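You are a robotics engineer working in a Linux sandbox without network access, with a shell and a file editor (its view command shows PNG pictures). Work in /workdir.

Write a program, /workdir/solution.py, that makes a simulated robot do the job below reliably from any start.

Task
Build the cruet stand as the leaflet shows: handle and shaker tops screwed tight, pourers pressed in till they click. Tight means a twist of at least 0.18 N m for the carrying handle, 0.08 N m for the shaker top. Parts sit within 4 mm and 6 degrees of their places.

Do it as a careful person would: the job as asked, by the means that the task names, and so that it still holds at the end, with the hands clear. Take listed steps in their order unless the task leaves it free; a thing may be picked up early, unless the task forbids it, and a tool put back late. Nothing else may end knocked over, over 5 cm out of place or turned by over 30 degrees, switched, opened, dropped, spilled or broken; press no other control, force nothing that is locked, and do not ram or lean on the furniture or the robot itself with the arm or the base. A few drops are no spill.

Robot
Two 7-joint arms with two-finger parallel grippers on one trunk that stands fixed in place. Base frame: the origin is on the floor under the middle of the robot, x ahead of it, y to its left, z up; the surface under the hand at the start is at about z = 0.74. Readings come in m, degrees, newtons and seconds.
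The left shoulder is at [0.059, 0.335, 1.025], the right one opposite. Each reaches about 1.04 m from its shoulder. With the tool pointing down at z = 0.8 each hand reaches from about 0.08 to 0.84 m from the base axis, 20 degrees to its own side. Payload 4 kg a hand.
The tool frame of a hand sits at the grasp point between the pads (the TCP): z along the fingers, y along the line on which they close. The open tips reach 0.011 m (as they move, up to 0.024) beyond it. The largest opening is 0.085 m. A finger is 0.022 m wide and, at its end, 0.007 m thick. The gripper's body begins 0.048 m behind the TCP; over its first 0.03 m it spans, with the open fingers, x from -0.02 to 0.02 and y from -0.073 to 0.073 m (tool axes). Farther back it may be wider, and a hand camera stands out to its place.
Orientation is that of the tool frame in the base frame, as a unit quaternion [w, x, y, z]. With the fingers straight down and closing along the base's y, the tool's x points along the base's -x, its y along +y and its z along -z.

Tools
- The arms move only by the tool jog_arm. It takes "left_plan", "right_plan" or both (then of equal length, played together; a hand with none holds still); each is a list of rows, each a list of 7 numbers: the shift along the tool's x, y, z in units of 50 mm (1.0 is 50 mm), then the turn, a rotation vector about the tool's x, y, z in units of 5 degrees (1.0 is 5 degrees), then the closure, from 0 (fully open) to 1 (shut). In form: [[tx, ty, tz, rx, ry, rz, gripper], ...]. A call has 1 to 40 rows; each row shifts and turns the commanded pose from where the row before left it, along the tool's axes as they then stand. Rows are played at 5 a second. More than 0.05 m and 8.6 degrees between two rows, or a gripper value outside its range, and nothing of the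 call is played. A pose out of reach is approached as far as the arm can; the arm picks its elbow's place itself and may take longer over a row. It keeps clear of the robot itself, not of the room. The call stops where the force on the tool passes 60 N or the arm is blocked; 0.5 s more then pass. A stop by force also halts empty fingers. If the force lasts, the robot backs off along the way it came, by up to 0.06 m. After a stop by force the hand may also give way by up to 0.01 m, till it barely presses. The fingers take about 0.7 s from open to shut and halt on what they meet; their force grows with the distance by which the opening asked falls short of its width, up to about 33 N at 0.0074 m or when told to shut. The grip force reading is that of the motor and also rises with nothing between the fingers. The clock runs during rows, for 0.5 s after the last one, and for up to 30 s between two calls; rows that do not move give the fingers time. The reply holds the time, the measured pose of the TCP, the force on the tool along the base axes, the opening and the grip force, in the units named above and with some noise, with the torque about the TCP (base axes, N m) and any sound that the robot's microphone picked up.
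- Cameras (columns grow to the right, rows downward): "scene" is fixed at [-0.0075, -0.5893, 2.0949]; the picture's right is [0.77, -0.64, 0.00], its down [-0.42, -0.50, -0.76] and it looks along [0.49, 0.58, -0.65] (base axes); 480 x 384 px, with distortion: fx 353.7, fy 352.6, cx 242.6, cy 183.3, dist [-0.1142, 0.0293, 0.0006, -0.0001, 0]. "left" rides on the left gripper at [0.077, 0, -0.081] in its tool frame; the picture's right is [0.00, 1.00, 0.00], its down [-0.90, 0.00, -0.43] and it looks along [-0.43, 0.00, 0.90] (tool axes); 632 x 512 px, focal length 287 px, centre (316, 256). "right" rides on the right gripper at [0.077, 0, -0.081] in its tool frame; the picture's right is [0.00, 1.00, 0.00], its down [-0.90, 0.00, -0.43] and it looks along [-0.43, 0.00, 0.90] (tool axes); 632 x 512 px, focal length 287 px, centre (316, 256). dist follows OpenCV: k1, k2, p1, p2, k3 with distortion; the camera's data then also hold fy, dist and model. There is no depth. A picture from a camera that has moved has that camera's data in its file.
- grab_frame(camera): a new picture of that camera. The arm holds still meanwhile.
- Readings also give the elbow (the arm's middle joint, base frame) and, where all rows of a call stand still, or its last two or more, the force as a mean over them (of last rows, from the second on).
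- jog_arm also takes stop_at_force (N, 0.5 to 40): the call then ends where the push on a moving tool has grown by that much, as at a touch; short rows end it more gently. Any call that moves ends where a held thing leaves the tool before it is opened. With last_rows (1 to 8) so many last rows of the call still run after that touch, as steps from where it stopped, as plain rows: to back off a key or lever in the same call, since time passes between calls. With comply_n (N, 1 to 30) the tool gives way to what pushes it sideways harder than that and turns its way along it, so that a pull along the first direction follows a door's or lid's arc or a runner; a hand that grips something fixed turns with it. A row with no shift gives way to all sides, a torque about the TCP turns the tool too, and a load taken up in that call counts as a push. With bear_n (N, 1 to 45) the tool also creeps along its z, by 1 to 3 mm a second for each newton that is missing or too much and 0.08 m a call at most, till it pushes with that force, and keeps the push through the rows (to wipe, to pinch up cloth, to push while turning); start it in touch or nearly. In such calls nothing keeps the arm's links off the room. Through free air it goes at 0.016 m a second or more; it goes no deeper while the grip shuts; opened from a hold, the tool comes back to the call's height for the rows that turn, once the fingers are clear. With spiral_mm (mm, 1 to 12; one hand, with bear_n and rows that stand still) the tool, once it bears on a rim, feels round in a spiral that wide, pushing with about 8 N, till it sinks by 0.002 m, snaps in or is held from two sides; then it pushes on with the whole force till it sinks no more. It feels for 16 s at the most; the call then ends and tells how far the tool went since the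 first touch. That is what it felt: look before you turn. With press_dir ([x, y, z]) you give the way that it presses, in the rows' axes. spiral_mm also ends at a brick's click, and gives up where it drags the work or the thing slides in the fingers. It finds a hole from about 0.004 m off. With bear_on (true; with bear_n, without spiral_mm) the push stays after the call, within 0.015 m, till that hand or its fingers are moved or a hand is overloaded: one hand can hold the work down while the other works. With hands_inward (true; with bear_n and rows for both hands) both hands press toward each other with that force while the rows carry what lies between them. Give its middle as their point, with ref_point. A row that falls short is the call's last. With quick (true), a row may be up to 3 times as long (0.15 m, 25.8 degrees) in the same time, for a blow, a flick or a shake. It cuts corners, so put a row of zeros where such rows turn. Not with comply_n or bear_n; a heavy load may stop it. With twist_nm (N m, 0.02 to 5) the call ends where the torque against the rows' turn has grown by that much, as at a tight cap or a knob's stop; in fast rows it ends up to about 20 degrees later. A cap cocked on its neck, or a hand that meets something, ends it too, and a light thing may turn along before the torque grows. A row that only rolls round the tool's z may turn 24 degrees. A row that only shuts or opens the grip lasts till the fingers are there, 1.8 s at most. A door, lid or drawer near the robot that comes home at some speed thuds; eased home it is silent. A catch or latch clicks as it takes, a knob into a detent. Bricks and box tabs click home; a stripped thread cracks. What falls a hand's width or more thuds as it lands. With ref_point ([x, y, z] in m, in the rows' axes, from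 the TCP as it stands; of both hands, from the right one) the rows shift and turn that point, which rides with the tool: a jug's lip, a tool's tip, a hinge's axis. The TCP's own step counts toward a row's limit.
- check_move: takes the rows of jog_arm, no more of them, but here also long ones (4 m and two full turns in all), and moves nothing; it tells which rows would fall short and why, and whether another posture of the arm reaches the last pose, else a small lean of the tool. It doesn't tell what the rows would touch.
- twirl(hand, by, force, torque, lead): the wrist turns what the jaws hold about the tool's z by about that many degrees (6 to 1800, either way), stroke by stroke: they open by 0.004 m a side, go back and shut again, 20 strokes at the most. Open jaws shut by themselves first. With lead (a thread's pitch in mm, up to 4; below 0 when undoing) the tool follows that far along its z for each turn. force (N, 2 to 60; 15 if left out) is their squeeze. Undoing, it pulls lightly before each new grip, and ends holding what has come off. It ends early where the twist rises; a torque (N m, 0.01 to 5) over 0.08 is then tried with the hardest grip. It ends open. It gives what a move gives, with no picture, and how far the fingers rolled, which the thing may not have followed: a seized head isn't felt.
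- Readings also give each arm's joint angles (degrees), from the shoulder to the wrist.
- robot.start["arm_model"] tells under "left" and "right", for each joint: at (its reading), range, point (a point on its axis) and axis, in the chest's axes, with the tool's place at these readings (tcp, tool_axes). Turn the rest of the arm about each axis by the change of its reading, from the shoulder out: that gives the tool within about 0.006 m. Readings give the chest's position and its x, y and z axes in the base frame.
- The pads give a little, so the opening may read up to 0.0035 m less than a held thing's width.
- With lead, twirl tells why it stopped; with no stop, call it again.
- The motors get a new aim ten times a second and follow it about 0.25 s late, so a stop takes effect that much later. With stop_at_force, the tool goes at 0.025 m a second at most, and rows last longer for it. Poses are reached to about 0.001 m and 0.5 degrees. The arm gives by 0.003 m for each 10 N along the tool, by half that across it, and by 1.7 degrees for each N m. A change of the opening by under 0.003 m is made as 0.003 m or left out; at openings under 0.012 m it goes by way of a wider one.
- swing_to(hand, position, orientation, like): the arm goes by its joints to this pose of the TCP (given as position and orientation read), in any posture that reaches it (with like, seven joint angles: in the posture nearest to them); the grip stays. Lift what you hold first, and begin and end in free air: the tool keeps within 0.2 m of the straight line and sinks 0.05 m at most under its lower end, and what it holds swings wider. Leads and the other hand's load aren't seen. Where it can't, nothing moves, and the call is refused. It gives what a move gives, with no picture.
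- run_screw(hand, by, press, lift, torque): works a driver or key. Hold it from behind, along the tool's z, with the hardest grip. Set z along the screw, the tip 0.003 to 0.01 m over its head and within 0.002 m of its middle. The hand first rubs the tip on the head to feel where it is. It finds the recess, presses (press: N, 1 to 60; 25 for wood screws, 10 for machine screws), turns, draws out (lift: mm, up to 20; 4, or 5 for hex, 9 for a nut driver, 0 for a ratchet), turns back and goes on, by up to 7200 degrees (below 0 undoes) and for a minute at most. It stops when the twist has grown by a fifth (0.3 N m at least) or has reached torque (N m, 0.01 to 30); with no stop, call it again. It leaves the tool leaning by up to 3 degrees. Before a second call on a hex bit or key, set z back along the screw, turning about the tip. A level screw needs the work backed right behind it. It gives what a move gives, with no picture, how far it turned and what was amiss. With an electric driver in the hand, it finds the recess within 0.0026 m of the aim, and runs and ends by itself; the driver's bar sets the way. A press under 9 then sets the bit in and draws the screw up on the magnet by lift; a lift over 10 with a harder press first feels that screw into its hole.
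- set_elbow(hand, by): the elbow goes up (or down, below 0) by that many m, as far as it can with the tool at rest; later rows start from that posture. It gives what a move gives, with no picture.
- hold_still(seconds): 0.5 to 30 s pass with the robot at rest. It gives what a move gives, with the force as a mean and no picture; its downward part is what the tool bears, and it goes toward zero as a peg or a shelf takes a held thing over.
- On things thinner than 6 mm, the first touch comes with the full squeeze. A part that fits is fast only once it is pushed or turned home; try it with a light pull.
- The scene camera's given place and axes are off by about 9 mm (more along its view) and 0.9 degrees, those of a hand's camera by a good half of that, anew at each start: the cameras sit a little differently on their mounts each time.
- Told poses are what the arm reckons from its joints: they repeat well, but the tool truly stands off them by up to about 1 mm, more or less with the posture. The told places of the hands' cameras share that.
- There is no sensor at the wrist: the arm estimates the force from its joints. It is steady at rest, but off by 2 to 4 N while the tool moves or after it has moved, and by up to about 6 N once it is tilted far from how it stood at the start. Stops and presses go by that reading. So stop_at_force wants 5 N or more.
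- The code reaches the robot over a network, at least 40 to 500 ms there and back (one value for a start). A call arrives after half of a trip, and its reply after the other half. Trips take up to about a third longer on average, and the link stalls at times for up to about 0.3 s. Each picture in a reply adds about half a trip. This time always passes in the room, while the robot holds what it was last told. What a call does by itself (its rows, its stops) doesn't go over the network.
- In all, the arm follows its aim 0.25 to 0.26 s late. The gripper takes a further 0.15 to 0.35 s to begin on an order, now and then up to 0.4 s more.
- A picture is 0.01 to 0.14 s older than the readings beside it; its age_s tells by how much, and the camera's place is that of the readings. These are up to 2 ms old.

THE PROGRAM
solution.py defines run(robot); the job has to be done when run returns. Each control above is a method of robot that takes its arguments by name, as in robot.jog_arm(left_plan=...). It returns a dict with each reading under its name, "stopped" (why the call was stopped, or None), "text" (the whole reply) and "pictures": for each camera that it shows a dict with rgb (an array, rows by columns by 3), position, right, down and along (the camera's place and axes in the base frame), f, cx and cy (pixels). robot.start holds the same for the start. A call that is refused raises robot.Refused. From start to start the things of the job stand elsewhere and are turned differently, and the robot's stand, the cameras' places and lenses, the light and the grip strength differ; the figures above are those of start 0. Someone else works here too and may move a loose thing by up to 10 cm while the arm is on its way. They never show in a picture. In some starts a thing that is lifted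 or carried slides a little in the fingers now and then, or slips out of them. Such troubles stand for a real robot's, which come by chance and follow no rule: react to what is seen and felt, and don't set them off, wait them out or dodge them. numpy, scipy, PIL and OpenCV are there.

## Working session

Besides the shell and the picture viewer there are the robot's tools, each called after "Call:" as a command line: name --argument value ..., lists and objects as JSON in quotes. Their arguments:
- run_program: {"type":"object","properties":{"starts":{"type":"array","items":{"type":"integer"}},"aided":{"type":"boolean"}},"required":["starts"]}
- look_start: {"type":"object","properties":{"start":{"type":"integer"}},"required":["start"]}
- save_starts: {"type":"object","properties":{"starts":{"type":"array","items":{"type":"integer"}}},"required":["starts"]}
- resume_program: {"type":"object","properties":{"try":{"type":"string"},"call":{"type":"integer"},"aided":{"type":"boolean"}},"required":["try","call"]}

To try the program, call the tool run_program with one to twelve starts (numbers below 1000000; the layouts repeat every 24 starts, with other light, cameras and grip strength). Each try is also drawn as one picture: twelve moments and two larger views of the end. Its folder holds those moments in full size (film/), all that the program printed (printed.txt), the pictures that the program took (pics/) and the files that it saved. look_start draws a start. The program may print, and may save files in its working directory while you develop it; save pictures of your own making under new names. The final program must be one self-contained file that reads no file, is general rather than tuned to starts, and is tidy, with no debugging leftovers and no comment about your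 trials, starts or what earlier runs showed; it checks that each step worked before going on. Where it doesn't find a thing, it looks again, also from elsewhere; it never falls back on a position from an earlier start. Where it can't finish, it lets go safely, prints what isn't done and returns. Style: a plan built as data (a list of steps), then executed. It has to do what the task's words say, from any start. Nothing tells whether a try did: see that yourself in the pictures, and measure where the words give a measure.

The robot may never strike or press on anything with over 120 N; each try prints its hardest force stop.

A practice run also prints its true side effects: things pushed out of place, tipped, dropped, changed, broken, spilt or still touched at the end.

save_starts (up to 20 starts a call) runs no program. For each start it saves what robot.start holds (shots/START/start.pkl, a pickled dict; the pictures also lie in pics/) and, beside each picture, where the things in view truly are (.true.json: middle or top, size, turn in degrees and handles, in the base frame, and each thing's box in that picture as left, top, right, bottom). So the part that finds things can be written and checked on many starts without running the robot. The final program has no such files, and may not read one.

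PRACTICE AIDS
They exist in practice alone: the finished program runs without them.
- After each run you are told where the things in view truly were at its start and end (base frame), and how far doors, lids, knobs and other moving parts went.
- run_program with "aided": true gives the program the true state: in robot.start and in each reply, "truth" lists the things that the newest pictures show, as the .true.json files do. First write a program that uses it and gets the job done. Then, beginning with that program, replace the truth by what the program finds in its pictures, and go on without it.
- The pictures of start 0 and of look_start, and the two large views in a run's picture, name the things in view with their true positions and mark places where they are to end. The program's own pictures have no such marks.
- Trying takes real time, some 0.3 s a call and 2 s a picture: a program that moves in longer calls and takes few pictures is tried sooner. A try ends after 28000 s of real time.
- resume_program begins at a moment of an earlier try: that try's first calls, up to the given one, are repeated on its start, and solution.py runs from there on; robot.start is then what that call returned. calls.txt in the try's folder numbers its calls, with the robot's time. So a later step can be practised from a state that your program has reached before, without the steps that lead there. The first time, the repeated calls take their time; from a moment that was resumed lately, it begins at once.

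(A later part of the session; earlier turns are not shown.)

```bash
cd /workdir && cat src/b_vision.py
```

```text
# ---------------------------------------------------------------- pictures

def camera_pose(picture):
    axes = np.array([picture["right"], picture["down"], picture["along"]]).T
    return Pose(np.array(picture["position"]), Rotation.from_matrix(axes).as_matrix())


def lens(picture):
    return np.array([[picture["f"], 0, picture["cx"] - 0.5], [0, picture["f"], picture["cy"] - 0.5],
                     [0, 0, 1]])


def sample(image, pixels):
    flat = np.nan_to_num(pixels.reshape(len(pixels), -1, 2)).astype(np.float32)
    found = cv2.remap(image, flat, None, cv2.INTER_LINEAR, borderMode=cv2.BORDER_REPLICATE)
    return found.reshape(pixels.shape[:-1] + image.shape[2:])


@dataclass
class Camera:
    """How a hand's camera sits off its told place, and the tint that evens out its colours."""
    mount: Pose = field(default_factory=lambda: Pose(np.zeros(3)))
    tint: tuple = (1, 1, 1)


class View:
    """A picture, less what the boxes round the fingers cover."""

    def __init__(self, picture, camera, boxes):
        self.rgb, self.told, self.lens = picture["rgb"], camera_pose(picture), lens(picture)
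        self.adopt(camera)
        self.free = np.ones(self.rgb.shape[:2], np.uint8)
        for corners in boxes:
            outline = np.clip(self.project(corners)[0], -2e4, 2e4)
            cv2.fillConvexPoly(self.free, cv2.convexHull(np.int32(outline)), 0)
        self.free = cv2.erode(self.free, np.ones((5, 5), np.uint8), borderValue=0)

    def adopt(self, camera):
        pose = self.told @ camera.mount
        self.eye, self.matrix, self.tint = pose.p, self.lens @ pose.R.T, camera.tint

    def carry(self, change):
        """Takes the viewpoint along with the hand, to go on showing what the hand holds."""
        self.eye, self.matrix = change @ self.eye, self.matrix @ change.R.T

    def project(self, points):
        h = (points - self.eye) @ self.matrix.T
        depth = np.maximum(h[..., 2:], 1e-3)
        return h[..., :2] / depth, depth

    def index(self, pixels):
        """Where the pixels lie in a flattened map; those outside come to lie on its rim."""
        rows, columns = self.free.shape
        u, v = np.clip(pixels[..., 0] + 0.5, 0, columns - 1), np.clip(pixels[..., 1] + 0.5, 0, rows - 1)
        return v.astype(np.int32) * columns + u.astype(np.int32)

    def shows(self, points, things=()):
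        seen = self.free.ravel()[self.index(self.project(points)[0])] > 0
        for thing in things:
            seen &= ~thing.hides(points, self.eye)
        return seen

    @cached_property
    def maps(self):
        """Flattened maps: of the edges' direction, blurred much and little, and of each paint."""
        zoom = np.clip(0.3 / (self.eye[2] - TABLE), 1, 2)
        smooth = cv2.GaussianBlur(self.rgb * np.float32(self.tint), (0, 0), 0.7 * zoom)
        tone = np.log(smooth + 25)
        du, dv = (cv2.Sobel(tone, -1, *order, scale=zoom / 8) for order in ((1, 0), (0, 1)))
        uu, vv, uv = (np.einsum("ijk,ijk->ij", a, b) for a, b in ((du, du), (dv, dv), (du, dv)))
        grain = np.dstack([vv - uu, -2 * uv]) / (uu + vv + 0.07**2)[..., None]
        grains = [np.int8(127 * cv2.GaussianBlur(grain, (0, 0), blur * zoom)).reshape(-1, 2) for blur in (2.5, 0.8)]
        red, green, blue = np.log(smooth + 8).reshape(-1, 3).T
        looks = (red + green + blue) / 3, red - green, blue - green
        paints = [np.exp(-0.5 * sum(((a - m) / s)**2 for a, m, s in zip(looks, paint.mean, paint.spread)))
                  for paint in PAINTS.values()]
        busy = cv2.GaussianBlur(np.sqrt(uu + vv), (0, 0), 2.5 * zoom).ravel()
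        paints[PAINTS["chrome"].index] *= busy**2 / (busy**2 + 0.05**2)
        return grains, np.uint8(255 * np.array(paints))

    def edges(self, points, tangents, reach):
        """For each model edge: how far across it the picture has one (pixels), how strong that is,
        and how many pixels it moves across for a shift of the point."""
        pixels, depth = self.project(points)
        slopes = (self.matrix[:2] - pixels[:, :, None] * self.matrix[2]) / depth[:, :, None]
        along = unit(np.einsum("nij,nj->ni", slopes, tangents))
        across = along[:, ::-1] * [1, -1]
        offsets = np.arange(-reach - 1.5, reach + 1.6, 0.5)
        grid = (pixels[:, None, None] + offsets[:, None, None] * across[:, None, None]
                + np.array([-1.5, 0, 1.5])[:, None] * along[:, None, None])
        tone = np.log(sample(self.rgb.astype(np.float32), grid) + 25)
        middle = tone.mean(2)
        rise = length(middle[:, 3:-1] + middle[:, 4:] - middle[:, 1:-3] - middle[:, :-4]) / 3
        rise -= 0.5 * length(tone[:, 2:-2, 2] - tone[:, 2:-2, 0]) / 3
        offsets = offsets[2:-2]
        left, peak, right = rise[:, :-2], rise[:, 1:-1], rise[:, 2:]
        merit = np.where((peak >= left) & (peak > right), peak / (abs(peak) + 0.08), 0)
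        best = np.argmax(merit * np.exp(-0.5 * (offsets[1:-1] / reach)**2), 1)
        left, peak, right, merit = (a[np.arange(len(best)), best] for a in (left, peak, right, merit))
        shift = offsets[1:-1][best] + 0.25 * (right - left) / np.maximum(2 * peak - left - right, 1e-6) * (merit > 0)
        return shift, np.maximum(merit, 0), np.einsum("ni,nij->nj", across, slopes)


def calibrate(views):
    """Finds the camera's mount from the marks on the table that its pictures share, and its tint
    from the table's wood."""
    table = np.array(list(product(steps(0.22, 0.8, 0.01), steps(-0.6, 0.6, 0.01), [TABLE])))
    sift, marks, colours = cv2.SIFT_create(1200, contrastThreshold=0.01, enable_precise_upscale=True), [], []
    for view in views:
        pixels = view.project(table[view.shows(table)])[0]
        colours.append(sample(view.rgb, pixels[None])[0])
        mask = cv2.fillConvexPoly(0 * view.free, cv2.convexHull(np.int32(pixels)), 1) * view.free
        keys, looks = sift.detectAndCompute(cv2.cvtColor(view.rgb, cv2.COLOR_RGB2GRAY), mask)
        if len(keys) > 1:
            marks.append((view.told, np.array([(*key.pt, 1) for key in keys]) @ np.linalg.inv(view.lens).T, looks))
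    pairs = [(a[0], a[1][best.queryIdx], b[0], b[1][best.trainIdx]) for a, b in combinations(marks, 2)
             for best, second in cv2.BFMatcher().knnMatch(a[2], b[2], 2) if best.distance < 0.75 * second.distance]
    if len(pairs) < 50:
        raise Trouble("a camera shows too little of the table")
    told, rays = stack([pose for pair in pairs for pose in pair[::2]]), np.vstack([pair[1::2] for pair in pairs])

    def mount(x):
        return Pose(x[:3], Rotation.from_rotvec(x[3:]).as_matrix())

    def misses(x):
        cameras = told @ mount(x)
        out = (cameras.R @ rays[..., None])[..., 0]
        hits = cameras.p + out * (TABLE - cameras.p[:, 2:]) / out[:, 2:]
        return (hits[::2] - hits[1::2])[:, :2] / MM

    x = np.zeros(6)
    for limit in (50, 15, 5, 2.5):
        good = length(misses(x)) < limit
        x = least_squares(lambda x: misses(x)[good].ravel(), x, loss="cauchy", f_scale=limit / 5, x_scale=0.01).x
    colours = np.vstack(colours) + 1.0
    warmth = colours[:, 0] / colours[:, 2]
    wood = colours[(warmth >= np.percentile(warmth, 55)) & (warmth <= np.percentile(warmth, 85))]
    return Camera(mount(x), np.array([186, 146, 101]) / np.median(wood, 0))


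def visible_outline(thing, view, others):
    points, tangents = thing.shape.outline(thing.pose.inverse() @ view.eye)
    points, tangents = thing.pose @ points, tangents @ thing.pose.R.T
    near = [other for other in others if other is not thing and length(np.cross(
        other.middle - thing.middle, unit(view.eye - thing.middle))) < other.shape.reach + thing.shape.reach]
    seen = view.shows(points, near)
    return points[seen], tangents[seen]


def refine(thing, views, others, leeway, axes, anchor):
    """Fits the thing's outline to the views. leeway is how far it may lie from the anchor: mm along
    and degrees about the axes. Returns the fitted thing and how much of it is confirmed."""
    stiffness = np.kron(np.eye(2), axes) / np.r_[np.array(leeway[:3]) * MM, np.radians(leeway[3:])]
    stiffness = stiffness @ stiffness.T
    moved = np.r_[thing.middle - anchor.middle, Rotation.from_matrix(thing.pose.R @ anchor.pose.R.T).as_rotvec()]
    thing, confirmed = Thing(thing.kind, thing.pose), 0
    for reach in (5, 3, 2, 2):
        found, middle = [], thing.middle
        for view in views:
            points, tangents = visible_outline(thing, view, others)
            if len(points) > 8:
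                shift, merit, slope = view.edges(points, tangents, reach)
                found.append(np.c_[shift, merit, slope, np.cross(points - middle, slope)])
        if not found:
            return thing, 0
        found = np.vstack(found)
        shift, merit, slope, step = found[:, 0], found[:, 1], found[:, 2:], np.zeros(6)
        for spread in (1, 0.6, 0.4, 0.3):
            weight = merit**2 / (1 + ((shift - slope @ step) / (spread * reach))**2)**2 / 4
            step = np.linalg.solve(slope.T * weight @ slope + stiffness,
                                   slope.T @ (weight * shift) - stiffness @ moved)
        moved += step
        thing.pose = thing.pose.turned(step[3:], middle).shifted(step[:3])
        confirmed = np.mean(merit * np.exp(-0.5 * (shift - slope @ step)**2))
    return thing, confirmed


# ---------------------------------------------------------------- finding things

NEAR_CORNER = 0.28, -0.7


@dataclass
class Cue:
    """A blob that gives a thing away: its paint, its radius, its station on the thing's axis, its
    height above the floor (all mm), the tilt of that axis, and the mark that such a find needs."""
    paint: str
    radius: float
    station: float
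    above: float
    tilt: float = 0
    pass_mark: float = 0.9


CUES = {
    "red board": [Cue("red", 70, 18, 18)],
    "white board": [Cue("white", 90, 10, 10)],
    "leaflet": [Cue("white", 130, 0, 132, 60)],
    "rail": [Cue("walnut", 60, 8, above, 0, 1.15) for above in (20, 8, 52)],
    "stand": [Cue("walnut", 60, 16, 16)],
    "oil cruet": [Cue("green", 22, 75, 75, 0, 0.8), Cue("green", 22, 35, 25, 90, 0.95)],
    "vinegar cruet": [Cue("brown", 22, 75, 75, 0, 0.8), Cue("brown", 22, 35, 25, 90, 0.95)],
    "pot": [Cue("blue", 14, 42, 42), Cue("blue", 14, 27, 14, 90, 1)],
    "pepper shaker": [Cue("black", 16, 56, 56), Cue("black", 17, 30, 18, 90)],
    "salt shaker": [Cue("black", 9, 66, 66, 0, 0.65), Cue("white", 17, 30, 18, 90, 1.1)],
    "handle": [Cue("walnut", 15, 114, 114), Cue("walnut", 15, 114, 15, 90), Cue("chrome", 12, 9, 13, 90)],
    "top": [Cue("chrome", 14, 15, 15, 0, 0.75), Cue("chrome", 14, 2, 15, 180, 1), Cue("chrome", 14, 8, 15, 90, 1.2)],
    "pourer": [Cue("chrome", 10, 24, 12, 0, 0.8), Cue("chrome", 10, 24, 24, 0, 0.95),
               Cue("black", 6, 6, 10.5, 90), Cue("chrome", 10, 18, 10.5, 90)],
}


@cache
def templates(kind):
    """Samples of the outline, of the faces and from beside them, for each angle of view."""
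    shape, table = SHAPES[kind], []
    for slant in steps(0, 180, 6) if isinstance(shape, Lathe) else [0]:
        eye = shape.middle + turn(Y, slant) @ UP * (0.3 if slant else 30)
        groups = np.hstack(shape.outline(eye)), *shape.faces(eye)
        table.append([rows[np.int32(steps(0, len(rows), len(rows) / count + 1e-9))]
                      for rows, count in zip(groups, (40, 20, 12))])
    return [np.float32(group) for group in zip(*table)]


def sight(kind, points, views, others):
    """For each view, how much it counts for things of this kind at these points."""
    ranges = np.array([length(points - view.eye) for view in views])
    if isinstance(SHAPES[kind], Slab):
        return (ranges < 0.55) / ranges**2
    weights = np.array([view.shows(points, others) for view in views]) * (ranges < 0.65) / ranges**2
    return weights * (weights >= np.sort(weights, 0)[-min(7, len(views))])


def agreement(kind, feet, axes, views, weights, sharp):
    """How well each of many poses agrees with the views: in its edges, in the paint of its faces,
    and in that paint not going on beside it."""
    shape, (outline, faces, beside) = SHAPES[kind], templates(kind)
    groups = np.repeat(np.eye(3, dtype=np.float32), [t.shape[1] for t in (outline, faces, beside)], 0)
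    total, counts = np.zeros((len(feet), 3)), np.tile(3 * groups.sum(0), (len(feet), 1))
    for view, weight in zip(views, weights):
        seen = np.flatnonzero(weight)
        if not len(seen):
            continue
        R, row = axes[seen], np.zeros(len(seen), int)
        if isinstance(shape, Lathe):
            ray = view.eye - feet[seen] - R @ shape.middle
            R, row = frame(R[..., 2], ray), np.minimum(angle(R[..., 2], ray) // 6, 29).astype(int)
        to_image = np.float32(view.matrix @ R).transpose(0, 2, 1)
        points = np.concatenate([outline[..., :3], faces[..., :3], beside[..., :3]], 1)[row] @ to_image
        points += np.float32((feet[seen] - view.eye) @ view.matrix.T)[:, None]
        pixels = points[..., :2] / np.maximum(points[..., 2:], 1e-3)
        index, count, (grains, paints) = view.index(pixels), outline.shape[1], view.maps
        tangents = outline[row, :, 3:] @ to_image
        u, v = np.moveaxis(tangents[..., :2] - pixels[:, :count] * tangents[..., 2:], -1, 0)
        grain = grains[sharp][index[:, :count]]
        edges = (grain[..., 0] * (u * u - v * v) + grain[..., 1] * (2 * u * v)) / (u * u + v * v + 1e-9)
        colours = paints[np.int32(np.c_[faces[..., 3], beside[..., 3]])[row], index[:, count:]]
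        free = view.free.ravel()[index] * np.float32(weight[seen, None])
        total[seen] += (np.c_[edges / 127, colours / np.float32(255)] * free) @ groups
        counts[seen] += free @ groups
    return total / counts


def floor_under(points, things):
    height = np.full(points.shape[:-1], TABLE)
    for thing in things:
        if thing.kind in ("red board", "white board", "stand", "rail"):
            local = (points[..., :2] - thing.pose.p[:2]) @ thing.pose.R[:2, :2]
            above = (abs(local) < thing.shape.half + 3 * MM).all(-1)
            height = np.where(above, np.maximum(height, thing.middle[2]), height)
    return height


def blobs(cue, area, views, others, peaks, cells):
    """Places in the area (low and high corner) that look like the cue: so many that stand out most
    from what is round them, and so many of the most alike."""
    cell = np.clip(cue.radius / 3, 3, 20) * MM
    grid = np.stack(np.meshgrid(*[steps(low, high, cell) for low, high in zip(*np.maximum(area, NEAR_CORNER))]), -1)
    grid = np.dstack([grid, floor_under(grid, others) + cue.above * MM])
    total, weights = np.zeros(grid.shape[:2]), np.full(grid.shape[:2], 4.0)
    for view in views:
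        pixels, depth = view.project(grid)
        index = view.index(pixels)
        weight = view.free.ravel()[index] / depth[..., 0]**2
        total += weight * view.maps[1][PAINTS[cue.paint].index][index]
        weights += weight
    near, wide = (cv2.GaussianBlur(total / weights, (0, 0), k * cue.radius * MM / cell) for k in (0.5, 1.4))
    contrast, found = near - wide, []
    for merit, count in ((contrast * (contrast == cv2.dilate(contrast, np.ones((3, 3)))), peaks),
                         (near - 0.3 * wide, cells)):
        spots = grid.reshape(-1, 3)[np.argsort(-merit.ravel())[:4 * count]]
        for thing in others:
            spots = spots[thing.distance(spots) > 0.3 * min(cue.radius, 15) * MM]
        found.append(spots[:count])
    return np.vstack(found)


def leeway_of(thing):
    if thing.kind == "leaflet":
        return 20, 20, 0.5, 0.2, 0.2, 5
    return (8, 8, 0.4, 0.05, 0.05, 5) if abs(thing.pose.z[2]) > 0.999 else (8, 8, 4, 5, 5, 8)


def climb(kind, cue, spots, axes, weights, views, others):
    """Shifts and turns poses stepwise about the cue's spot to where they agree best with the views,
    dropping the poorer ones on the way. Returns the best few that differ."""
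    flat, lying = isinstance(SHAPES[kind], Slab), cue.tilt == 90
    moves, stride = np.eye(5)[[0, 1] + [2, 3] * lying + [4] * (flat or lying)], (16 if flat else 5) * MM
    for share in (0, 1, 1, 0.6, 0.6, 0.4, 0.4, 0.25) + flat * (0.12, 0.12):
        tried = np.vstack([np.zeros(5), moves, -moves])[:None if share else 1] * share
        spots = (spots[:, None] + stride * tried[:, :3] @ frame(UP, axes[..., 0]).transpose(0, 2, 1)).reshape(-1, 3)
        axes = (turn(UP, 8 * tried[:, 4]) @ axes[:, None] @ turn(X, 8 * tried[:, 3])).reshape(-1, 3, 3)
        if not lying:
            spots[:, 2] = floor_under(spots, others) + cue.above * MM
        feet, sharp = spots - axes[..., 2] * cue.station * MM, int(0 < stride * share < 2.5 * MM)
        marks = agreement(kind, feet, axes, views, np.repeat(weights, len(tried), 1), sharp)
        merit = (marks @ [2 - 0.8 * sharp, 0.5, -0.3]).reshape(-1, len(tried))
        chosen = (np.arange(len(merit)) * len(tried) + merit.argmax(1))[np.argsort(-merit.max(1))]
        bins = np.round(np.c_[spots[chosen, :2] / stride, 4 * axes[chosen, :2, 0]])
        unlike = np.sort(np.unique(bins, axis=0, return_index=True)[1])
        chosen = chosen[unlike[:max(20, int(0.75 * len(merit))) if share else 150]]
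        spots, feet, axes, weights = spots[chosen], feet[chosen], axes[chosen], weights[:, chosen // len(tried)]
    found, merit = [], merit.ravel()[chosen]
    for i in np.flatnonzero(merit >= merit[0] - 0.3):
        if all(length(feet[i] - thing.pose.p) > 6 * MM for thing in found):
            found.append(Thing(kind, Pose(feet[i], axes[i])))
    return found


def shake_up(thing, views, others):
    """Tries a lying thing end for end, and slid along and tipped."""
    cue = Cue("", 0, thing.shape.height / 2 / MM, 0, 90)
    level = frame(thing.pose.z, np.cross(UP, thing.pose.z))
    variants = [(thing.middle + slide * thing.pose.z + lift * UP, level @ turn(X, tip) @ turn(Y, flip))
                for slide in steps(-15 * MM, 15 * MM, 6 * MM) for lift in (0, 6 * MM)
                for tip in (-14, 0, 14) for flip in (0, 180)]
    spots, axes = map(np.array, zip(*variants))
    weights = np.repeat(sight(thing.kind, thing.middle[None], views, others), len(spots), 1)
    return climb(thing.kind, cue, spots, axes, weights, views, others)[:2]


def candidates(kind, cue, area, views, others):
    flat, lying = isinstance(SHAPES[kind], Slab), cue.tilt == 90
    yaws = steps(*{"leaflet": (-120, -60), "red board": (-90, 90)}.get(kind, (0, 360)), 12 if flat or lying else 360)
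    seeds = blobs(cue, area, views, others, 0 if flat else 50, 0 if lying else 4000 // len(yaws))
    if not len(seeds):
        return []
    axes = np.tile(turn(UP, yaws) @ turn(X, cue.tilt), (len(seeds), 1, 1))
    weights = np.repeat(sight(kind, seeds, views, others), len(yaws), 1)
    found = climb(kind, cue, np.repeat(seeds, len(yaws), 0), axes, weights, views, others)
    if lying:
        apart = [a for i, a in enumerate(found) if all(length(a.middle - b.middle) > 0.03 for b in found[:i])]
        found = [variant for thing in apart[:6] for variant in shake_up(thing, views, others)]
    return found[:12 if lying else 8]


def mark_of(thing, views, others, confirmed):
    """How well the views bear the thing out; a true find makes about 1.2."""
    weights = sight(thing.kind, thing.middle[None], views, others)
    edges, paint, beside = agreement(thing.kind, thing.pose.p[None], thing.pose.R[None], views, weights, 1)[0]
    return confirmed + 1.2 * edges + 0.5 * paint - 0.3 * beside - 2 * max(0, 0.3 - paint)


def best_views(thing, views, others):
    return [view for view, weight in zip(views, sight(thing.kind, thing.middle[None], views, others)) if weight]


def judge(thing, views, others, leeway=None, axes=np.eye(3), anchor=None):
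    """Fits the thing to the views that show it best; returns its mark and the fitted thing."""
    others = [other for other in others if other is not thing]
    views = best_views(thing, views, others)
    if not views:
        return 0, thing
    thing, confirmed = refine(thing, views, others, leeway or leeway_of(thing), axes, anchor or thing)
    return mark_of(thing, views, others, confirmed), thing


def jiggle(thing, views, leeway, axes=np.eye(3)):
    """The thing where it agrees best with the views, among poses scattered within the leeway."""
    spread, best = np.r_[np.array(leeway[:3]) * MM, np.radians(leeway[3:])], np.zeros((1, 6))
    weights = np.full((len(views), len(SCATTER) + 1), 20.0)
    for share in (1, 0.5, 0.25, 0.12):
        moves = np.vstack([best[0], np.resize(best, SCATTER.shape) + share * spread * SCATTER])
        R = Rotation.from_rotvec(moves[:, 3:] @ axes.T).as_matrix() @ thing.pose.R
        feet = thing.middle + moves[:, :3] @ axes.T - R @ thing.shape.middle
        merit = agreement(thing.kind, feet, R, views, weights, int(share < 0.3)) @ [1.6, 0.5, -0.3]
        order = np.argsort(0.05 * length(moves / spread) - merit)
        best = moves[order[:10]]
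    return Thing(thing.kind, Pose(feet[order[0]], R[order[0]]))


def refit(thing, views, others, leeway, axes=np.eye(3)):
    """The best fit from the thing's pose, or from one round it that does clearly better."""
    kept, moved = (judge(trial, views, others, leeway, axes, thing)
                   for trial in (thing, jiggle(thing, views, leeway, axes)))
    return moved if moved[0] > kept[0] + 0.05 else kept


def at_rest(thing, others):
    """A lying thing, lowered and tipped till it bears on what is under it."""
    stations = steps(0, thing.shape.height, 2 * MM)
    radii = thing.shape.radius(stations)
    balance = np.average(stations, weights=radii**2)
    level, centre = unit(thing.pose.z * [1, 1, 0]), thing.pose @ (balance * UP)
    tips = np.arcsin(thing.pose.z[2]) + np.radians(steps(-8, 8, 0.4))[:, None]
    along = (stations - balance) * np.cos(tips) + radii * np.sin(tips)
    below = radii * np.cos(tips) - (stations - balance) * np.sin(tips)
    heights = (floor_under(centre + along[..., None] * level, others) + below).max(1)
    axis = level * np.cos(tips[heights.argmin()]) + UP * np.sin(tips[heights.argmin()])
    return Thing(thing.kind, Pose(np.r_[centre[:2], heights.min()] - balance * axis, frame(axis, thing.pose.R[:, 0])))


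def right_way_round(thing, views, others):
    """The thing, or the same end for end where the two look alike. Of a lying thing, the edges
    in which they differ count most."""
    if not thing.lies and thing.kind != "top":
        return thing
    flip = Pose(2 * (thing.shape.belly if thing.lies else thing.shape.middle), turn(X, 180))
    fits = [judge(Thing(thing.kind, pose), views, others) for pose in (thing.pose, thing.pose @ flip)]
    views, marks = best_views(thing, views, others), []
    for (mark, fit), (_, rival) in zip(fits, fits[::-1]):
        merits = [np.zeros(10)]
        for view in views:
            points, tangents = visible_outline(fit, view, others)
            if (own := rival.distance(points) > 3 * MM).any():
                shift, merit, _ = view.edges(points[own], tangents[own], 2)
                merits.append(merit * np.exp(-0.5 * shift**2))
        marks.append(mark + 1.5 * thing.lies * np.concatenate(merits).mean())
    return fits[1][1] if marks[1] > marks[0] else thing


def find(kind, area, views, others, lenience=0):
    """The best find of this kind in the area, or None."""
    finds = []
    for cue in CUES[kind]:
        for candidate in candidates(kind, cue, area, views, others):
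            mark, thing = judge(candidate, views, others)
            if all(other.distance(thing.middle) > 0 or isinstance(other.shape, Slab) for other in others):
                finds.append((mark - cue.pass_mark, thing))
    margin, thing = max(finds, key=lambda found: found[0], default=(-1, None))
    return judge(right_way_round(thing, views, others), views, others)[1] if margin >= -lenience else None
```

```bash
cd /workdir && cat src/a_shapes.py src/c_arms.py
```

```text
"""Builds the cruet stand as its leaflet shows.

Both hand cameras survey the table, and the parts are found by fitting their outlines to the
pictures. The stand is drawn onto the free table in front of the robot. Each step of PLAN then
fetches one part, stands it up if it lies, sets it in, fastens it and checks the result.
"""
from contextlib import suppress
from dataclasses import dataclass, field
from functools import cache, cached_property
from itertools import combinations, product

import cv2
import numpy as np
from scipy.optimize import least_squares
from scipy.spatial.transform import Rotation

MM = 1e-3
TABLE = 0.74
X, Y, UP = np.eye(3)
SCATTER = np.random.default_rng(0).normal(size=(400, 6))


class Trouble(Exception):
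    """A step did not work out."""


# ---------------------------------------------------------------- geometry

def unit(v):
    v = np.asarray(v, float)
    return v / (np.linalg.norm(v, axis=-1, keepdims=True) + 1e-12)


def length(v):
    return np.linalg.norm(v, axis=-1)


def turn(axis, degrees):
    """Rotation matrix (or a stack of them) about an axis."""
    return Rotation.from_rotvec(unit(axis) * np.radians(degrees)[..., None]).as_matrix()


def angle(a, b):
    return np.degrees(np.arccos(np.clip(np.sum(unit(a) * unit(b), -1), -1, 1)))


def twist(a, b, axis):
    """The signed angle from a to b about an axis."""
    return np.degrees(np.arctan2(np.sum(np.cross(a, b) * axis, -1), np.sum(a * b, -1)))


def frame(z, x):
    """Axes with this z, and with x as near to the given x as can be."""
    z = unit(z)
    y = unit(np.cross(z, x + np.array([1e-7, 2e-7, 3e-7])))
    return np.stack(np.broadcast_arrays(np.cross(y, z), y, z), -1)


def steps(first, last, most):
    """The middles of equal pieces, none longer than most."""
    count = max(1, int(np.ceil(abs(last - first) / most)))
    return first + (np.arange(count) + 0.5) / count * (last - first)


@dataclass
class Pose:
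    """A place with three axes, or a stack of them."""
    p: np.ndarray
    R: np.ndarray = field(default_factory=lambda: np.eye(3))

    def __matmul__(self, other):
        if isinstance(other, Pose):
            return Pose(self.p + (self.R @ other.p[..., None])[..., 0], self.R @ other.R)
        return (self.p[:, None] if self.p.ndim > 1 else self.p) + other @ self.R.swapaxes(-1, -2)

    def __getitem__(self, index):
        return Pose(self.p[index], self.R[index])

    def inverse(self):
        return Pose(-self.p @ self.R, self.R.T)

    def shifted(self, by):
        p = self.p + by
        return Pose(p, np.broadcast_to(self.R, p.shape + (3,)).copy())

    def turned(self, rotation, about):
        """By a rotation vector in radians, about a point."""
        R = Rotation.from_rotvec(rotation).as_matrix()
        return Pose(about + R @ (self.p - about), R @ self.R)

    def spun(self, degrees):
        """About its own z."""
        return self @ Pose(np.zeros(np.shape(degrees) + (3,)), turn(UP, degrees))

    def gap(self, other):
        """Distance and angle to another pose."""
        return length(self.p - other.p), np.degrees(Rotation.from_matrix(self.R.T @ other.R).magnitude())

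    @property
    def z(self):
        return self.R[..., 2]


def stack(poses):
    return Pose(np.vstack([pose.p for pose in poses]), np.vstack([pose.R.reshape(-1, 3, 3) for pose in poses]))


def line(first, last, stride, sweep):
    """The poses on the straight way, so many m and degrees apart at most."""
    axis, tilt = np.cross(first.z, last.z), angle(first.z, last.z)
    roll = twist(turn(axis, tilt) @ first.R[:, 0], last.R[:, 0], last.z)
    count = int(np.ceil(max(1, length(last.p - first.p) / stride, np.hypot(tilt, roll) / sweep)))
    t = np.arange(1, count + 1) / count
    return Pose(first.p + t[:, None] * (last.p - first.p), turn(axis, t * tilt) @ first.R @ turn(UP, t * roll))


# ---------------------------------------------------------------- shapes

class Lathe:
    """A turned part, given from foot to top as (height, radius, paint from there on) in mm.
    An edge shows at a sharp corner, and at a point given within a straight stretch."""

    def __init__(self, *profile):
        self.z, self.r = np.array([corner[:2] for corner in profile]).T * MM
        self.height, self.reach = self.z[-1], self.z[-1] / 2 + self.r.max() / 2
        self.middle, self.belly = self.height / 2 * UP, self.z[self.r == self.r.max()].mean() * UP
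        self.normals = unit(np.c_[np.diff(self.z), -np.diff(self.r)])
        paints = [corner[2] for corner in profile[:-1]]
        limbs, rings, skin = [], [], []
        for i, paint in enumerate(paints):
            z, r, dz, dr = self.z[i], self.r[i], *np.diff([self.z, self.r])[:, i]
            for t in steps(0, 1, 3 * MM / np.hypot(dz, dr)):
                if dz > 0:
                    limbs += [(z + t * dz, r + t * dr, dr / dz, side) for side in (-1, 1)]
                skin += [(z + t * dz, r + t * dr, a, i, PAINTS[paint].index)
                         for a in steps(-np.pi, np.pi, 3 * MM / (r + t * dr))]
            if i and (paint != paints[i - 1] or not 0.8 <= self.normals[i] @ self.normals[i - 1] < 0.9999):
                rings += [(z, r, a, i) for a in steps(-np.pi, np.pi, 3 * MM / r)]
        self.limbs, self.rings, self.skin = (np.array(rows).T for rows in (limbs, rings, skin))
        self.around = np.c_[self.skin[1] * np.cos(self.skin[2]),
                            self.skin[1] * np.sin(self.skin[2]), self.skin[0]]

    def radius(self, z):
        return np.interp(z, self.z, self.r)

    def distance(self, points):
        """From the surface, below zero inside."""
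        z, r = points[..., 2, None], np.hypot(points[..., 0], points[..., 1])[..., None]
        dz, dr = np.diff(self.z), np.diff(self.r)
        t = np.clip(((z - self.z[:-1]) * dz + (r - self.r[:-1]) * dr) / (dz**2 + dr**2), 0, 1)
        gap = np.hypot(z - self.z[:-1] - t * dz, r - self.r[:-1] - t * dr).min(-1)
        return np.where(r[..., 0] < self.radius(z[..., 0]), -gap, gap)

    def hides(self, points, eye):
        ray = eye - points
        nearest = -np.sum(points[:, :2] * ray[:, :2], 1) / (np.sum(ray[:, :2]**2, 1) + 1e-12)
        t = np.c_[(self.z - points[:, 2:]) / (ray[:, 2:] + 1e-9), nearest, 1.5 * MM / length(ray)]
        limit = np.c_[np.tile(self.r, (len(t), 1)), self.radius(points[:, 2:] + t[:, -2:] * ray[:, 2:])]
        off = length(points[:, None, :2] + t[..., None] * ray[:, None, :2])
        return ((t > 1e-3) & (t < 1) & (off < limit - 0.4 * MM)).any(1)

    def _facing(self, band, z, r, a, eye):
        out, up = self.normals[band.astype(int)].T
        return (out * (eye[0] * np.cos(a) - r) + up * (eye[2] - z)) / length(eye - self.middle)

    def outline(self, eye):
        """Points and directions of the edges that show from the eye. Faces seen at a grazing
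        angle mirror what lies behind them, so their edges are left out, the more from afar."""
        spin = frame(UP, eye)
        eye = eye @ spin
        z, r, slope, side = self.limbs
        cos = (r + slope * (eye[2] - z)) / (eye[0] + 1e-9)
        sin = side * np.sqrt(np.maximum(1 - cos**2, 0))
        points, tangents = [np.c_[r * cos, r * sin, z]], [np.c_[slope * cos, slope * sin, side**2]]
        z, r, a, band = self.rings
        points = np.vstack(points + [np.c_[r * np.cos(a), r * np.sin(a), z]])
        tangents = np.vstack(tangents + [np.c_[-np.sin(a), np.cos(a), 0 * a]])
        facing = np.maximum(self._facing(band, z, r, a, eye), self._facing(band - 1, z, r, a, eye))
        across = length(np.cross(unit(tangents), unit(eye - points)))[:len(cos)]
        grazing = 0.37 if length(eye - self.middle) > 0.22 else 0.18
        keep = np.r_[(abs(cos) < 0.95) & (across > grazing), facing > grazing] & ~self.hides(points, eye)
        return points[keep] @ spin.T, tangents[keep] @ spin.T

    def faces(self, eye):
        """Rows of (point, paint): on the surface that shows from the eye, and just beside it."""
        spin = frame(UP, eye)
        eye = eye @ spin
        z, r, a, band, paint = self.skin
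        keep = (self._facing(band, z, r, a, eye) > 0.55) & ~self.hides(self.around, eye)
        beside = np.c_[0 * r, np.sign(a) * (r + 4 * MM), z][self.normals[band.astype(int), 0] > 0.9]
        return (np.c_[self.around[keep] @ spin.T, paint[keep]],
                np.c_[beside @ spin.T, paint[self.normals[band.astype(int), 0] > 0.9]])


class Slab:
    """A plate with holes (x, y, radius) and posts (x, y, radius, top), in mm."""

    def __init__(self, size, paint, holes=(), posts=()):
        self.half, self.height = np.array(size[:2]) / 2 * MM, size[2] * MM
        self.middle, self.reach = self.height * UP, length(self.half)
        self.holes, self.posts = np.reshape(holes, (-1, 3)) * MM, np.reshape(posts, (-1, 4)) * MM
        a, b = self.half
        edges = [(x, side * b, self.height, 1, 0) for side in (-1, 1) for x in steps(-a, a, 6 * MM)]
        edges += [(side * a, y, self.height, 0, 1) for side in (-1, 1) for y in steps(-b, b, 6 * MM)]
        self.skirt = np.c_[edges, np.zeros(len(edges))] * [1, 1, 0, 1, 1, 1]
        for x, y, r, z in [(*hole, self.height) for hole in self.holes] + list(self.posts):
            edges += [(x + r * np.cos(t), y + r * np.sin(t), z, -np.sin(t), np.cos(t))
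                      for t in steps(0, 2 * np.pi, 3 * MM / r)]
        self.edges = np.c_[edges, np.zeros(len(edges))]
        top = np.array([(x, y, self.height) for x in steps(-a, a, 8 * MM) for y in steps(-b, b, 8 * MM)])
        self.top = top[self._inset(top) > 3 * MM]
        self.around = np.vstack([top, self.edges[:, :3], self.skirt[:, :3]])
        self.paint = PAINTS[paint].index

    def _inset(self, points):
        """How far the points lie within the plate's face."""
        beyond = abs(points[..., :2]) - self.half
        inset = -length(np.maximum(beyond, 0)) - np.minimum(beyond.max(-1), 0)
        for x, y, r in self.holes:
            inset = np.minimum(inset, length(points[..., :2] - [x, y]) - r)
        return inset

    def distance(self, points):
        z = points[..., 2]
        pairs = [(-self._inset(points), np.maximum(z - self.height, -z))]
        pairs += [(length(points[..., :2] - [x, y]) - r, z - top) for x, y, r, top in self.posts]
        return np.min([np.hypot(np.maximum(a, 0), np.maximum(b, 0)) + np.minimum(np.maximum(a, b), 0)
                       for a, b in pairs], 0)

    def hides(self, points, eye):
        t = (self.height - points[:, 2:]) / (eye[2] - points[:, 2:])
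        return (t[:, 0] > 2e-3) & (self._inset(points + t * (eye - points)) > -0.5 * MM)

    def outline(self, eye):
        edges = np.vstack([self.edges, self.skirt[self._inset(self.skirt[:, :3] + (
            eye - self.skirt[:, :3]) * self.height / eye[2]) < -1.5 * MM]])
        return edges[:, :3], edges[:, 3:]

    def faces(self, eye):
        beside = self.skirt[:, :3] * np.r_[1 + 10 * MM / self.half, 1] + self.middle
        return [np.c_[points, np.full(len(points), self.paint)] for points in (self.top, beside)]


@dataclass
class Paint:
    """Mean and spread of log brightness, log red/green and log blue/green."""
    index: int
    mean: tuple
    spread: tuple


PAINTS = {name: Paint(i, *look) for i, (name, look) in enumerate({
    "green": ((4.5, -0.26, -0.55), (0.6, 0.16, 0.2)),
    "brown": ((4.5, 0.57, -0.4), (0.5, 0.13, 0.11)),
    "white": ((5.5, 0.06, -0.14), (0.36, 0.07, 0.09)),
    "black": ((3.7, 0.07, -0.1), (0.58, 0.11, 0.11)),
    "blue": ((4.4, -0.08, 0.16), (0.7, 0.13, 0.16)),
    "red": ((4.5, 0.72, -0.19), (0.6, 0.14, 0.08)),
    "walnut": ((4.25, 0.34, -0.33), (0.36, 0.11, 0.16)),
    "birch": ((4.85, 0.17, -0.35), (0.4, 0.08, 0.12)),
    "chrome": ((4.9, 0.07, -0.11), (0.9, 0.09, 0.09)),
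}.items())}


def cruet(paint):
    return Lathe((0, 0, paint), (0, 23, paint), (52, 23, "white"), (59, 23, paint), (62, 23, paint),
                 (70, 21.5, paint), (77, 19, paint), (84, 15, paint), (89, 10.7, paint),
                 (112, 10.7, paint), (112, 5.7, "black"), (112, 0))


def shaker(paint):
    return Lathe((0, 0, paint), (0, 16.5, paint), (56, 16.5, paint), (58, 14.5, paint),
                 (58, 11.8, paint), (66, 11.8, paint), (66, 9, "black"), (66, 0))


RAIL_HOLES = [(-48, 26, 24.2), (48, 26, 24.2), (-52, -33, 17.5), (52, -33, 17.5), (0, -35, 15),
              (0, 26, 4.5), (-26, -9, 3.3), (26, -9, 3.3)]
SHAPES = {
    "red board": Slab((240, 190, 18), "red", posts=[(55, -60, 3.2, 30)]),
    "white board": Slab((240, 200, 10), "white"),
    "leaflet": Slab((420, 305, 3), "white"),
    "stand": Slab((160, 120, 16), "walnut", posts=[(0, 26, 12.5, 44), (0, 26, 3.8, 68),
                                                   (-26, -9, 6, 44), (26, -9, 6, 44)]),
    "rail": Slab((160, 120, 8), "walnut", holes=RAIL_HOLES),
    "oil cruet": cruet("green"),
    "vinegar cruet": cruet("brown"),
    "salt shaker": shaker("white"),
    "pepper shaker": shaker("black"),
    "pot": Lathe((0, 0, "blue"), (0, 14, "blue"), (54, 14, "blue"), (54, 10.5, "birch"),
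                 (62, 7, "birch"), (65, 3, "birch"), (66, 0)),
    "handle": Lathe((0, 0, "chrome"), (0, 12.5, "chrome"), (18, 12.5, "chrome"), (24, 5, "chrome"),
                    (100, 5, "walnut"), (100, 8, "walnut"), (107, 15, "walnut"),
                    (121, 15, "walnut"), (127, 10, "walnut"), (127, 0)),
    "pourer": Lathe((0, 0, "black"), (0, 5, "black"), (12, 5, "chrome"), (12, 10.5, "chrome"),
                    (22, 10.5, "chrome"), (26, 3.7, "chrome"), (52, 2.2, "chrome"), (52, 0)),
    "top": Lathe((0, 0, "chrome"), (0, 12, "chrome"), (0, 15, "chrome"), (12, 15, "chrome"),
                 (17, 11, "chrome"), (17, 0)),
}


@dataclass(eq=False)
class Thing:
    kind: str
    pose: Pose

    @property
    def shape(self):
        return SHAPES[self.kind]

    @property
    def middle(self):
        return self.pose @ self.shape.middle

    @property
    def lies(self):
        return isinstance(self.shape, Lathe) and abs(self.pose.z[2]) < 0.7

    def distance(self, points):
        return self.shape.distance(self.pose.inverse() @ points)

    def hides(self, points, eye):
        back = self.pose.inverse()
        return self.shape.hides(back @ points, back @ eye)



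# ---------------------------------------------------------------- arms

DOWN = np.diag([-1.0, 1, -1])
WIDEST, GIVE = 0.085, 0.3 * MM
CAMERA, GAZE = np.array([0.077, 0, -0.082]), np.array([-0.43, 0, 0.903])
UPPER_ARM, FOREARM, WRIST = 0.421, 0.314, 0.309
JOINT_RANGES = np.array([(-85, 85), (-30, 110), (-90, 90), (18, 138), (-150, 150), (15, 112), (-168, 168)])


def pointing(yaw, lean=0):
    """The tool's axes: straight down, then leaned so that its camera's side sinks, then turned."""
    return turn(UP, yaw) @ turn(Y, -lean) @ DOWN


def fingertip(width):
    """How far the fingers reach beyond the TCP."""
    return np.sqrt(0.0575**2 - (width / 2 - 0.0057)**2) - 0.033


def hand_boxes(width):
    """Boxes (low and high corner, tool frame) round the fingers, the palm, and the rest."""
    inner, tip = width / 2 / MM, fingertip(width) / MM
    finger = np.array([[(-11, inner, tip - 38), (11, inner + 7, tip)],
                       [(-11, inner + 6, tip - 38), (11, inner + 14, tip - 5)],
                       [(-20, inner, tip - 68), (20, inner + 32, tip - 40)]])
    body = [[(-21, -76, -100), (21, 76, -48)], [(-40, -44, -140), (40, 44, -80)],
            [(38, -19, -122), (100, 19, -82)], [(-58, -22, -124), (-30, 22, -84)],
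            [(-48, -48, -175), (83, 48, -132)], [(-48, -48, -355), (48, 48, -175)]]
    return np.vstack([finger, np.sort(finger * [1, -1, 1], 1), body]) * MM


def corners(box):
    return np.array(list(product(*box.T)))


@cache
def hand_balls(millimetres):
    """Balls (centre and radius, tool frame) that fill the hand at this opening."""
    balls = []
    for box in hand_boxes(millimetres * MM):
        radius = (box[1] - box[0]).min() / 2
        counts = 1 + np.ceil((box[1] - box[0] - 2 * radius) / (1.2 * radius) - 1e-6).astype(int)
        rows = [np.linspace(low + radius, high - radius, count) for low, high, count in zip(*box, counts)]
        rim = [corner + (other - corner) * t for corner, other in combinations(corners(box), 2) for t in (0, 0.5, 1)
               if np.count_nonzero(other - corner) == 1 and min(corner[2], other[2]) > -0.18]
        balls += [(*centre, radius) for centre in product(*rows)] + [(*point, 0) for point in rim]
    return np.unique(np.round(balls, 5), axis=0)


def plain(values):
    return np.asarray(values, float).tolist()


class Arm:
    """One arm, with its latest readings and what it holds."""

    def __init__(self, robot, side):
        self.robot, self.side, self.sign = robot, side, 1 if side == "left" else -1
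        self.shoulder = np.add(robot.start["chest position"], robot.start["arm_model"][side]["point"][1])
        self.rest = Pose(np.array([0.35, 0.45 * self.sign, 1.05]), pointing(30 + 90 * self.sign))
        self.camera, self.closure, self.heard = Camera(), 0.0, ""
        self.held, self.grip, self.in_hand = None, None, None
        self.note(robot.start)

    def note(self, reply):
        w, x, y, z = reply[self.side + "_orientation"]
        self.pose = Pose(np.array(reply[self.side + "_position"]), Rotation.from_quat([x, y, z, w]).as_matrix())
        self.width, self.reply = reply[self.side + "_grip_width"], reply
        self.heard += str(reply.get("heard", ""))
        if self.held:
            self.held.pose = self.pose @ self.in_hand
        return reply["stopped"]

    def joints(self, tools):
        """The joint angles for these poses of the tool, with the elbow up."""
        reach = tools.p - WRIST * tools.z - self.shoulder
        across, span = unit(np.cross(UP, reach)), length(reach)
        elbow, rise = np.degrees(np.arccos(np.clip([
            (span**2 - UPPER_ARM**2 - FOREARM**2) / (2 * UPPER_ARM * FOREARM),
            (span**2 + UPPER_ARM**2 - FOREARM**2) / (2 * UPPER_ARM * span)], -1, 1)))
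        shoulder = angle(UP, reach) - rise
        forearm = turn(across, shoulder + elbow) @ UP
        hinge = unit(np.cross(forearm, tools.z))
        return np.stack([self.sign * twist(across, Y, UP), shoulder, 0 * span, elbow,
                         self.sign * twist(across, hinge, forearm), angle(forearm, tools.z),
                         self.sign * twist(hinge, -tools.R[..., 1], tools.z)], -1)

    def arc(self, first, last):
        """The poses that the tool passes when the joints turn evenly from one pose to the other."""
        ends = self.joints(first), self.joints(last)
        joints, poses = np.linspace(*ends, 3 + int(np.max(abs(ends[1] - ends[0]) / [2, 2, 2, 2, 3, 3, 6]))), Pose(self.shoulder)
        for i, link in enumerate((0, UPPER_ARM, 0, FOREARM, 0, WRIST, 0)):
            axis = Y if i % 2 else self.sign * (UP if i else -UP)
            poses = poses @ Pose(np.zeros(3), turn(axis, joints[:, i])) @ Pose(link * UP)
        return poses.spun(180)

    def slack(self, tools):
        """How many degrees the joints have left in these poses; below zero they are out of reach."""
        joints = self.joints(tools)
        slack = np.minimum(joints - JOINT_RANGES[:, 0], JOINT_RANGES[:, 1] - joints).min(-1)
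        return np.minimum(slack, ((tools.p - WRIST * tools.z)[..., 0] - 0.25) / (3 * MM))

    def balls(self):
        """Balls that fill the hand and cover what it holds."""
        balls = hand_balls(round(self.width / MM))
        if not self.held:
            return balls
        points = self.held.shape.around
        points = self.in_hand @ points[::1 + len(points) // 150]
        return np.vstack([balls, np.c_[points, np.zeros(len(points))]])

    def jog(self, rows, **options):
        return self.note(self.robot.jog_arm(**{self.side + "_plan": plain(rows)}, **options))

    def move(self, goal, stride=0.04, sweep=8, **options):
        """Goes straight to the goal; returns why it stopped early, or None."""
        poses = line(self.pose, goal, stride, sweep)
        for first in range(0, len(poses.p), 40):
            rows, here = [], self.pose
            for pose in poses[first:first + 40]:
                step, here = here.inverse() @ pose, pose
                rows.append([*step.p / 0.05, *Rotation.from_matrix(step.R).as_rotvec(degrees=True) / 5, self.closure])
            if stopped := self.jog(rows, **options):
                return stopped
        return None

    def settle(self, goal):
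        """Takes out what is left between the tool and a goal close by."""
        for _ in range(2):
            distance, degrees = self.pose.gap(goal)
            if distance > 0.3 * MM or degrees > 0.25:
                self.move(goal, 0.01)

    def feel(self, goal, stride, force):
        """Goes towards the goal till it touches something; returns how far it stays off."""
        left = length(goal.p - self.pose.p)
        while self.move(goal, stride, 2, stop_at_force=force):
            before, left = left, length(goal.p - self.pose.p)
            if before - left < 1.5 * MM:
                break
        return length(goal.p - self.pose.p)

    def swing(self, goal):
        """Turns the joints evenly to the goal; a way that is long or refused is gone in halves."""
        arc, (x, y, z, w) = self.arc(self.pose, goal), Rotation.from_matrix(goal.R).as_quat()
        if len(arc.p) < 26:
            with suppress(self.robot.Refused):
                return self.note(self.robot.swing_to(hand=self.side, position=plain(goal.p),
                                                     orientation=plain([w, x, y, z]), like=plain(self.joints(goal))))
        if len(arc.p) < 6:
            return self.move(goal)
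        return self.swing(arc[len(arc.p) // 2]) or self.swing(goal)

    def stay(self, rows=1, **options):
        return self.jog([[0] * 6 + [self.closure]] * rows, **options)

    def open(self, width):
        self.held, self.closure = None, max(0.0, 1 - width / WIDEST)
        self.stay()

    def shut(self):
        self.closure = 1.0
        self.stay()

    def hold(self, thing, grip):
        self.held, self.grip, self.in_hand = thing, grip, grip.hold.inverse()
        thing.pose = self.pose @ self.in_hand

    def look(self):
        picture = self.robot.grab_frame(camera=self.side)["pictures"][self.side]
        return View(picture, self.camera, [self.pose @ corners(box) for box in hand_boxes(self.width)[:7]])
```

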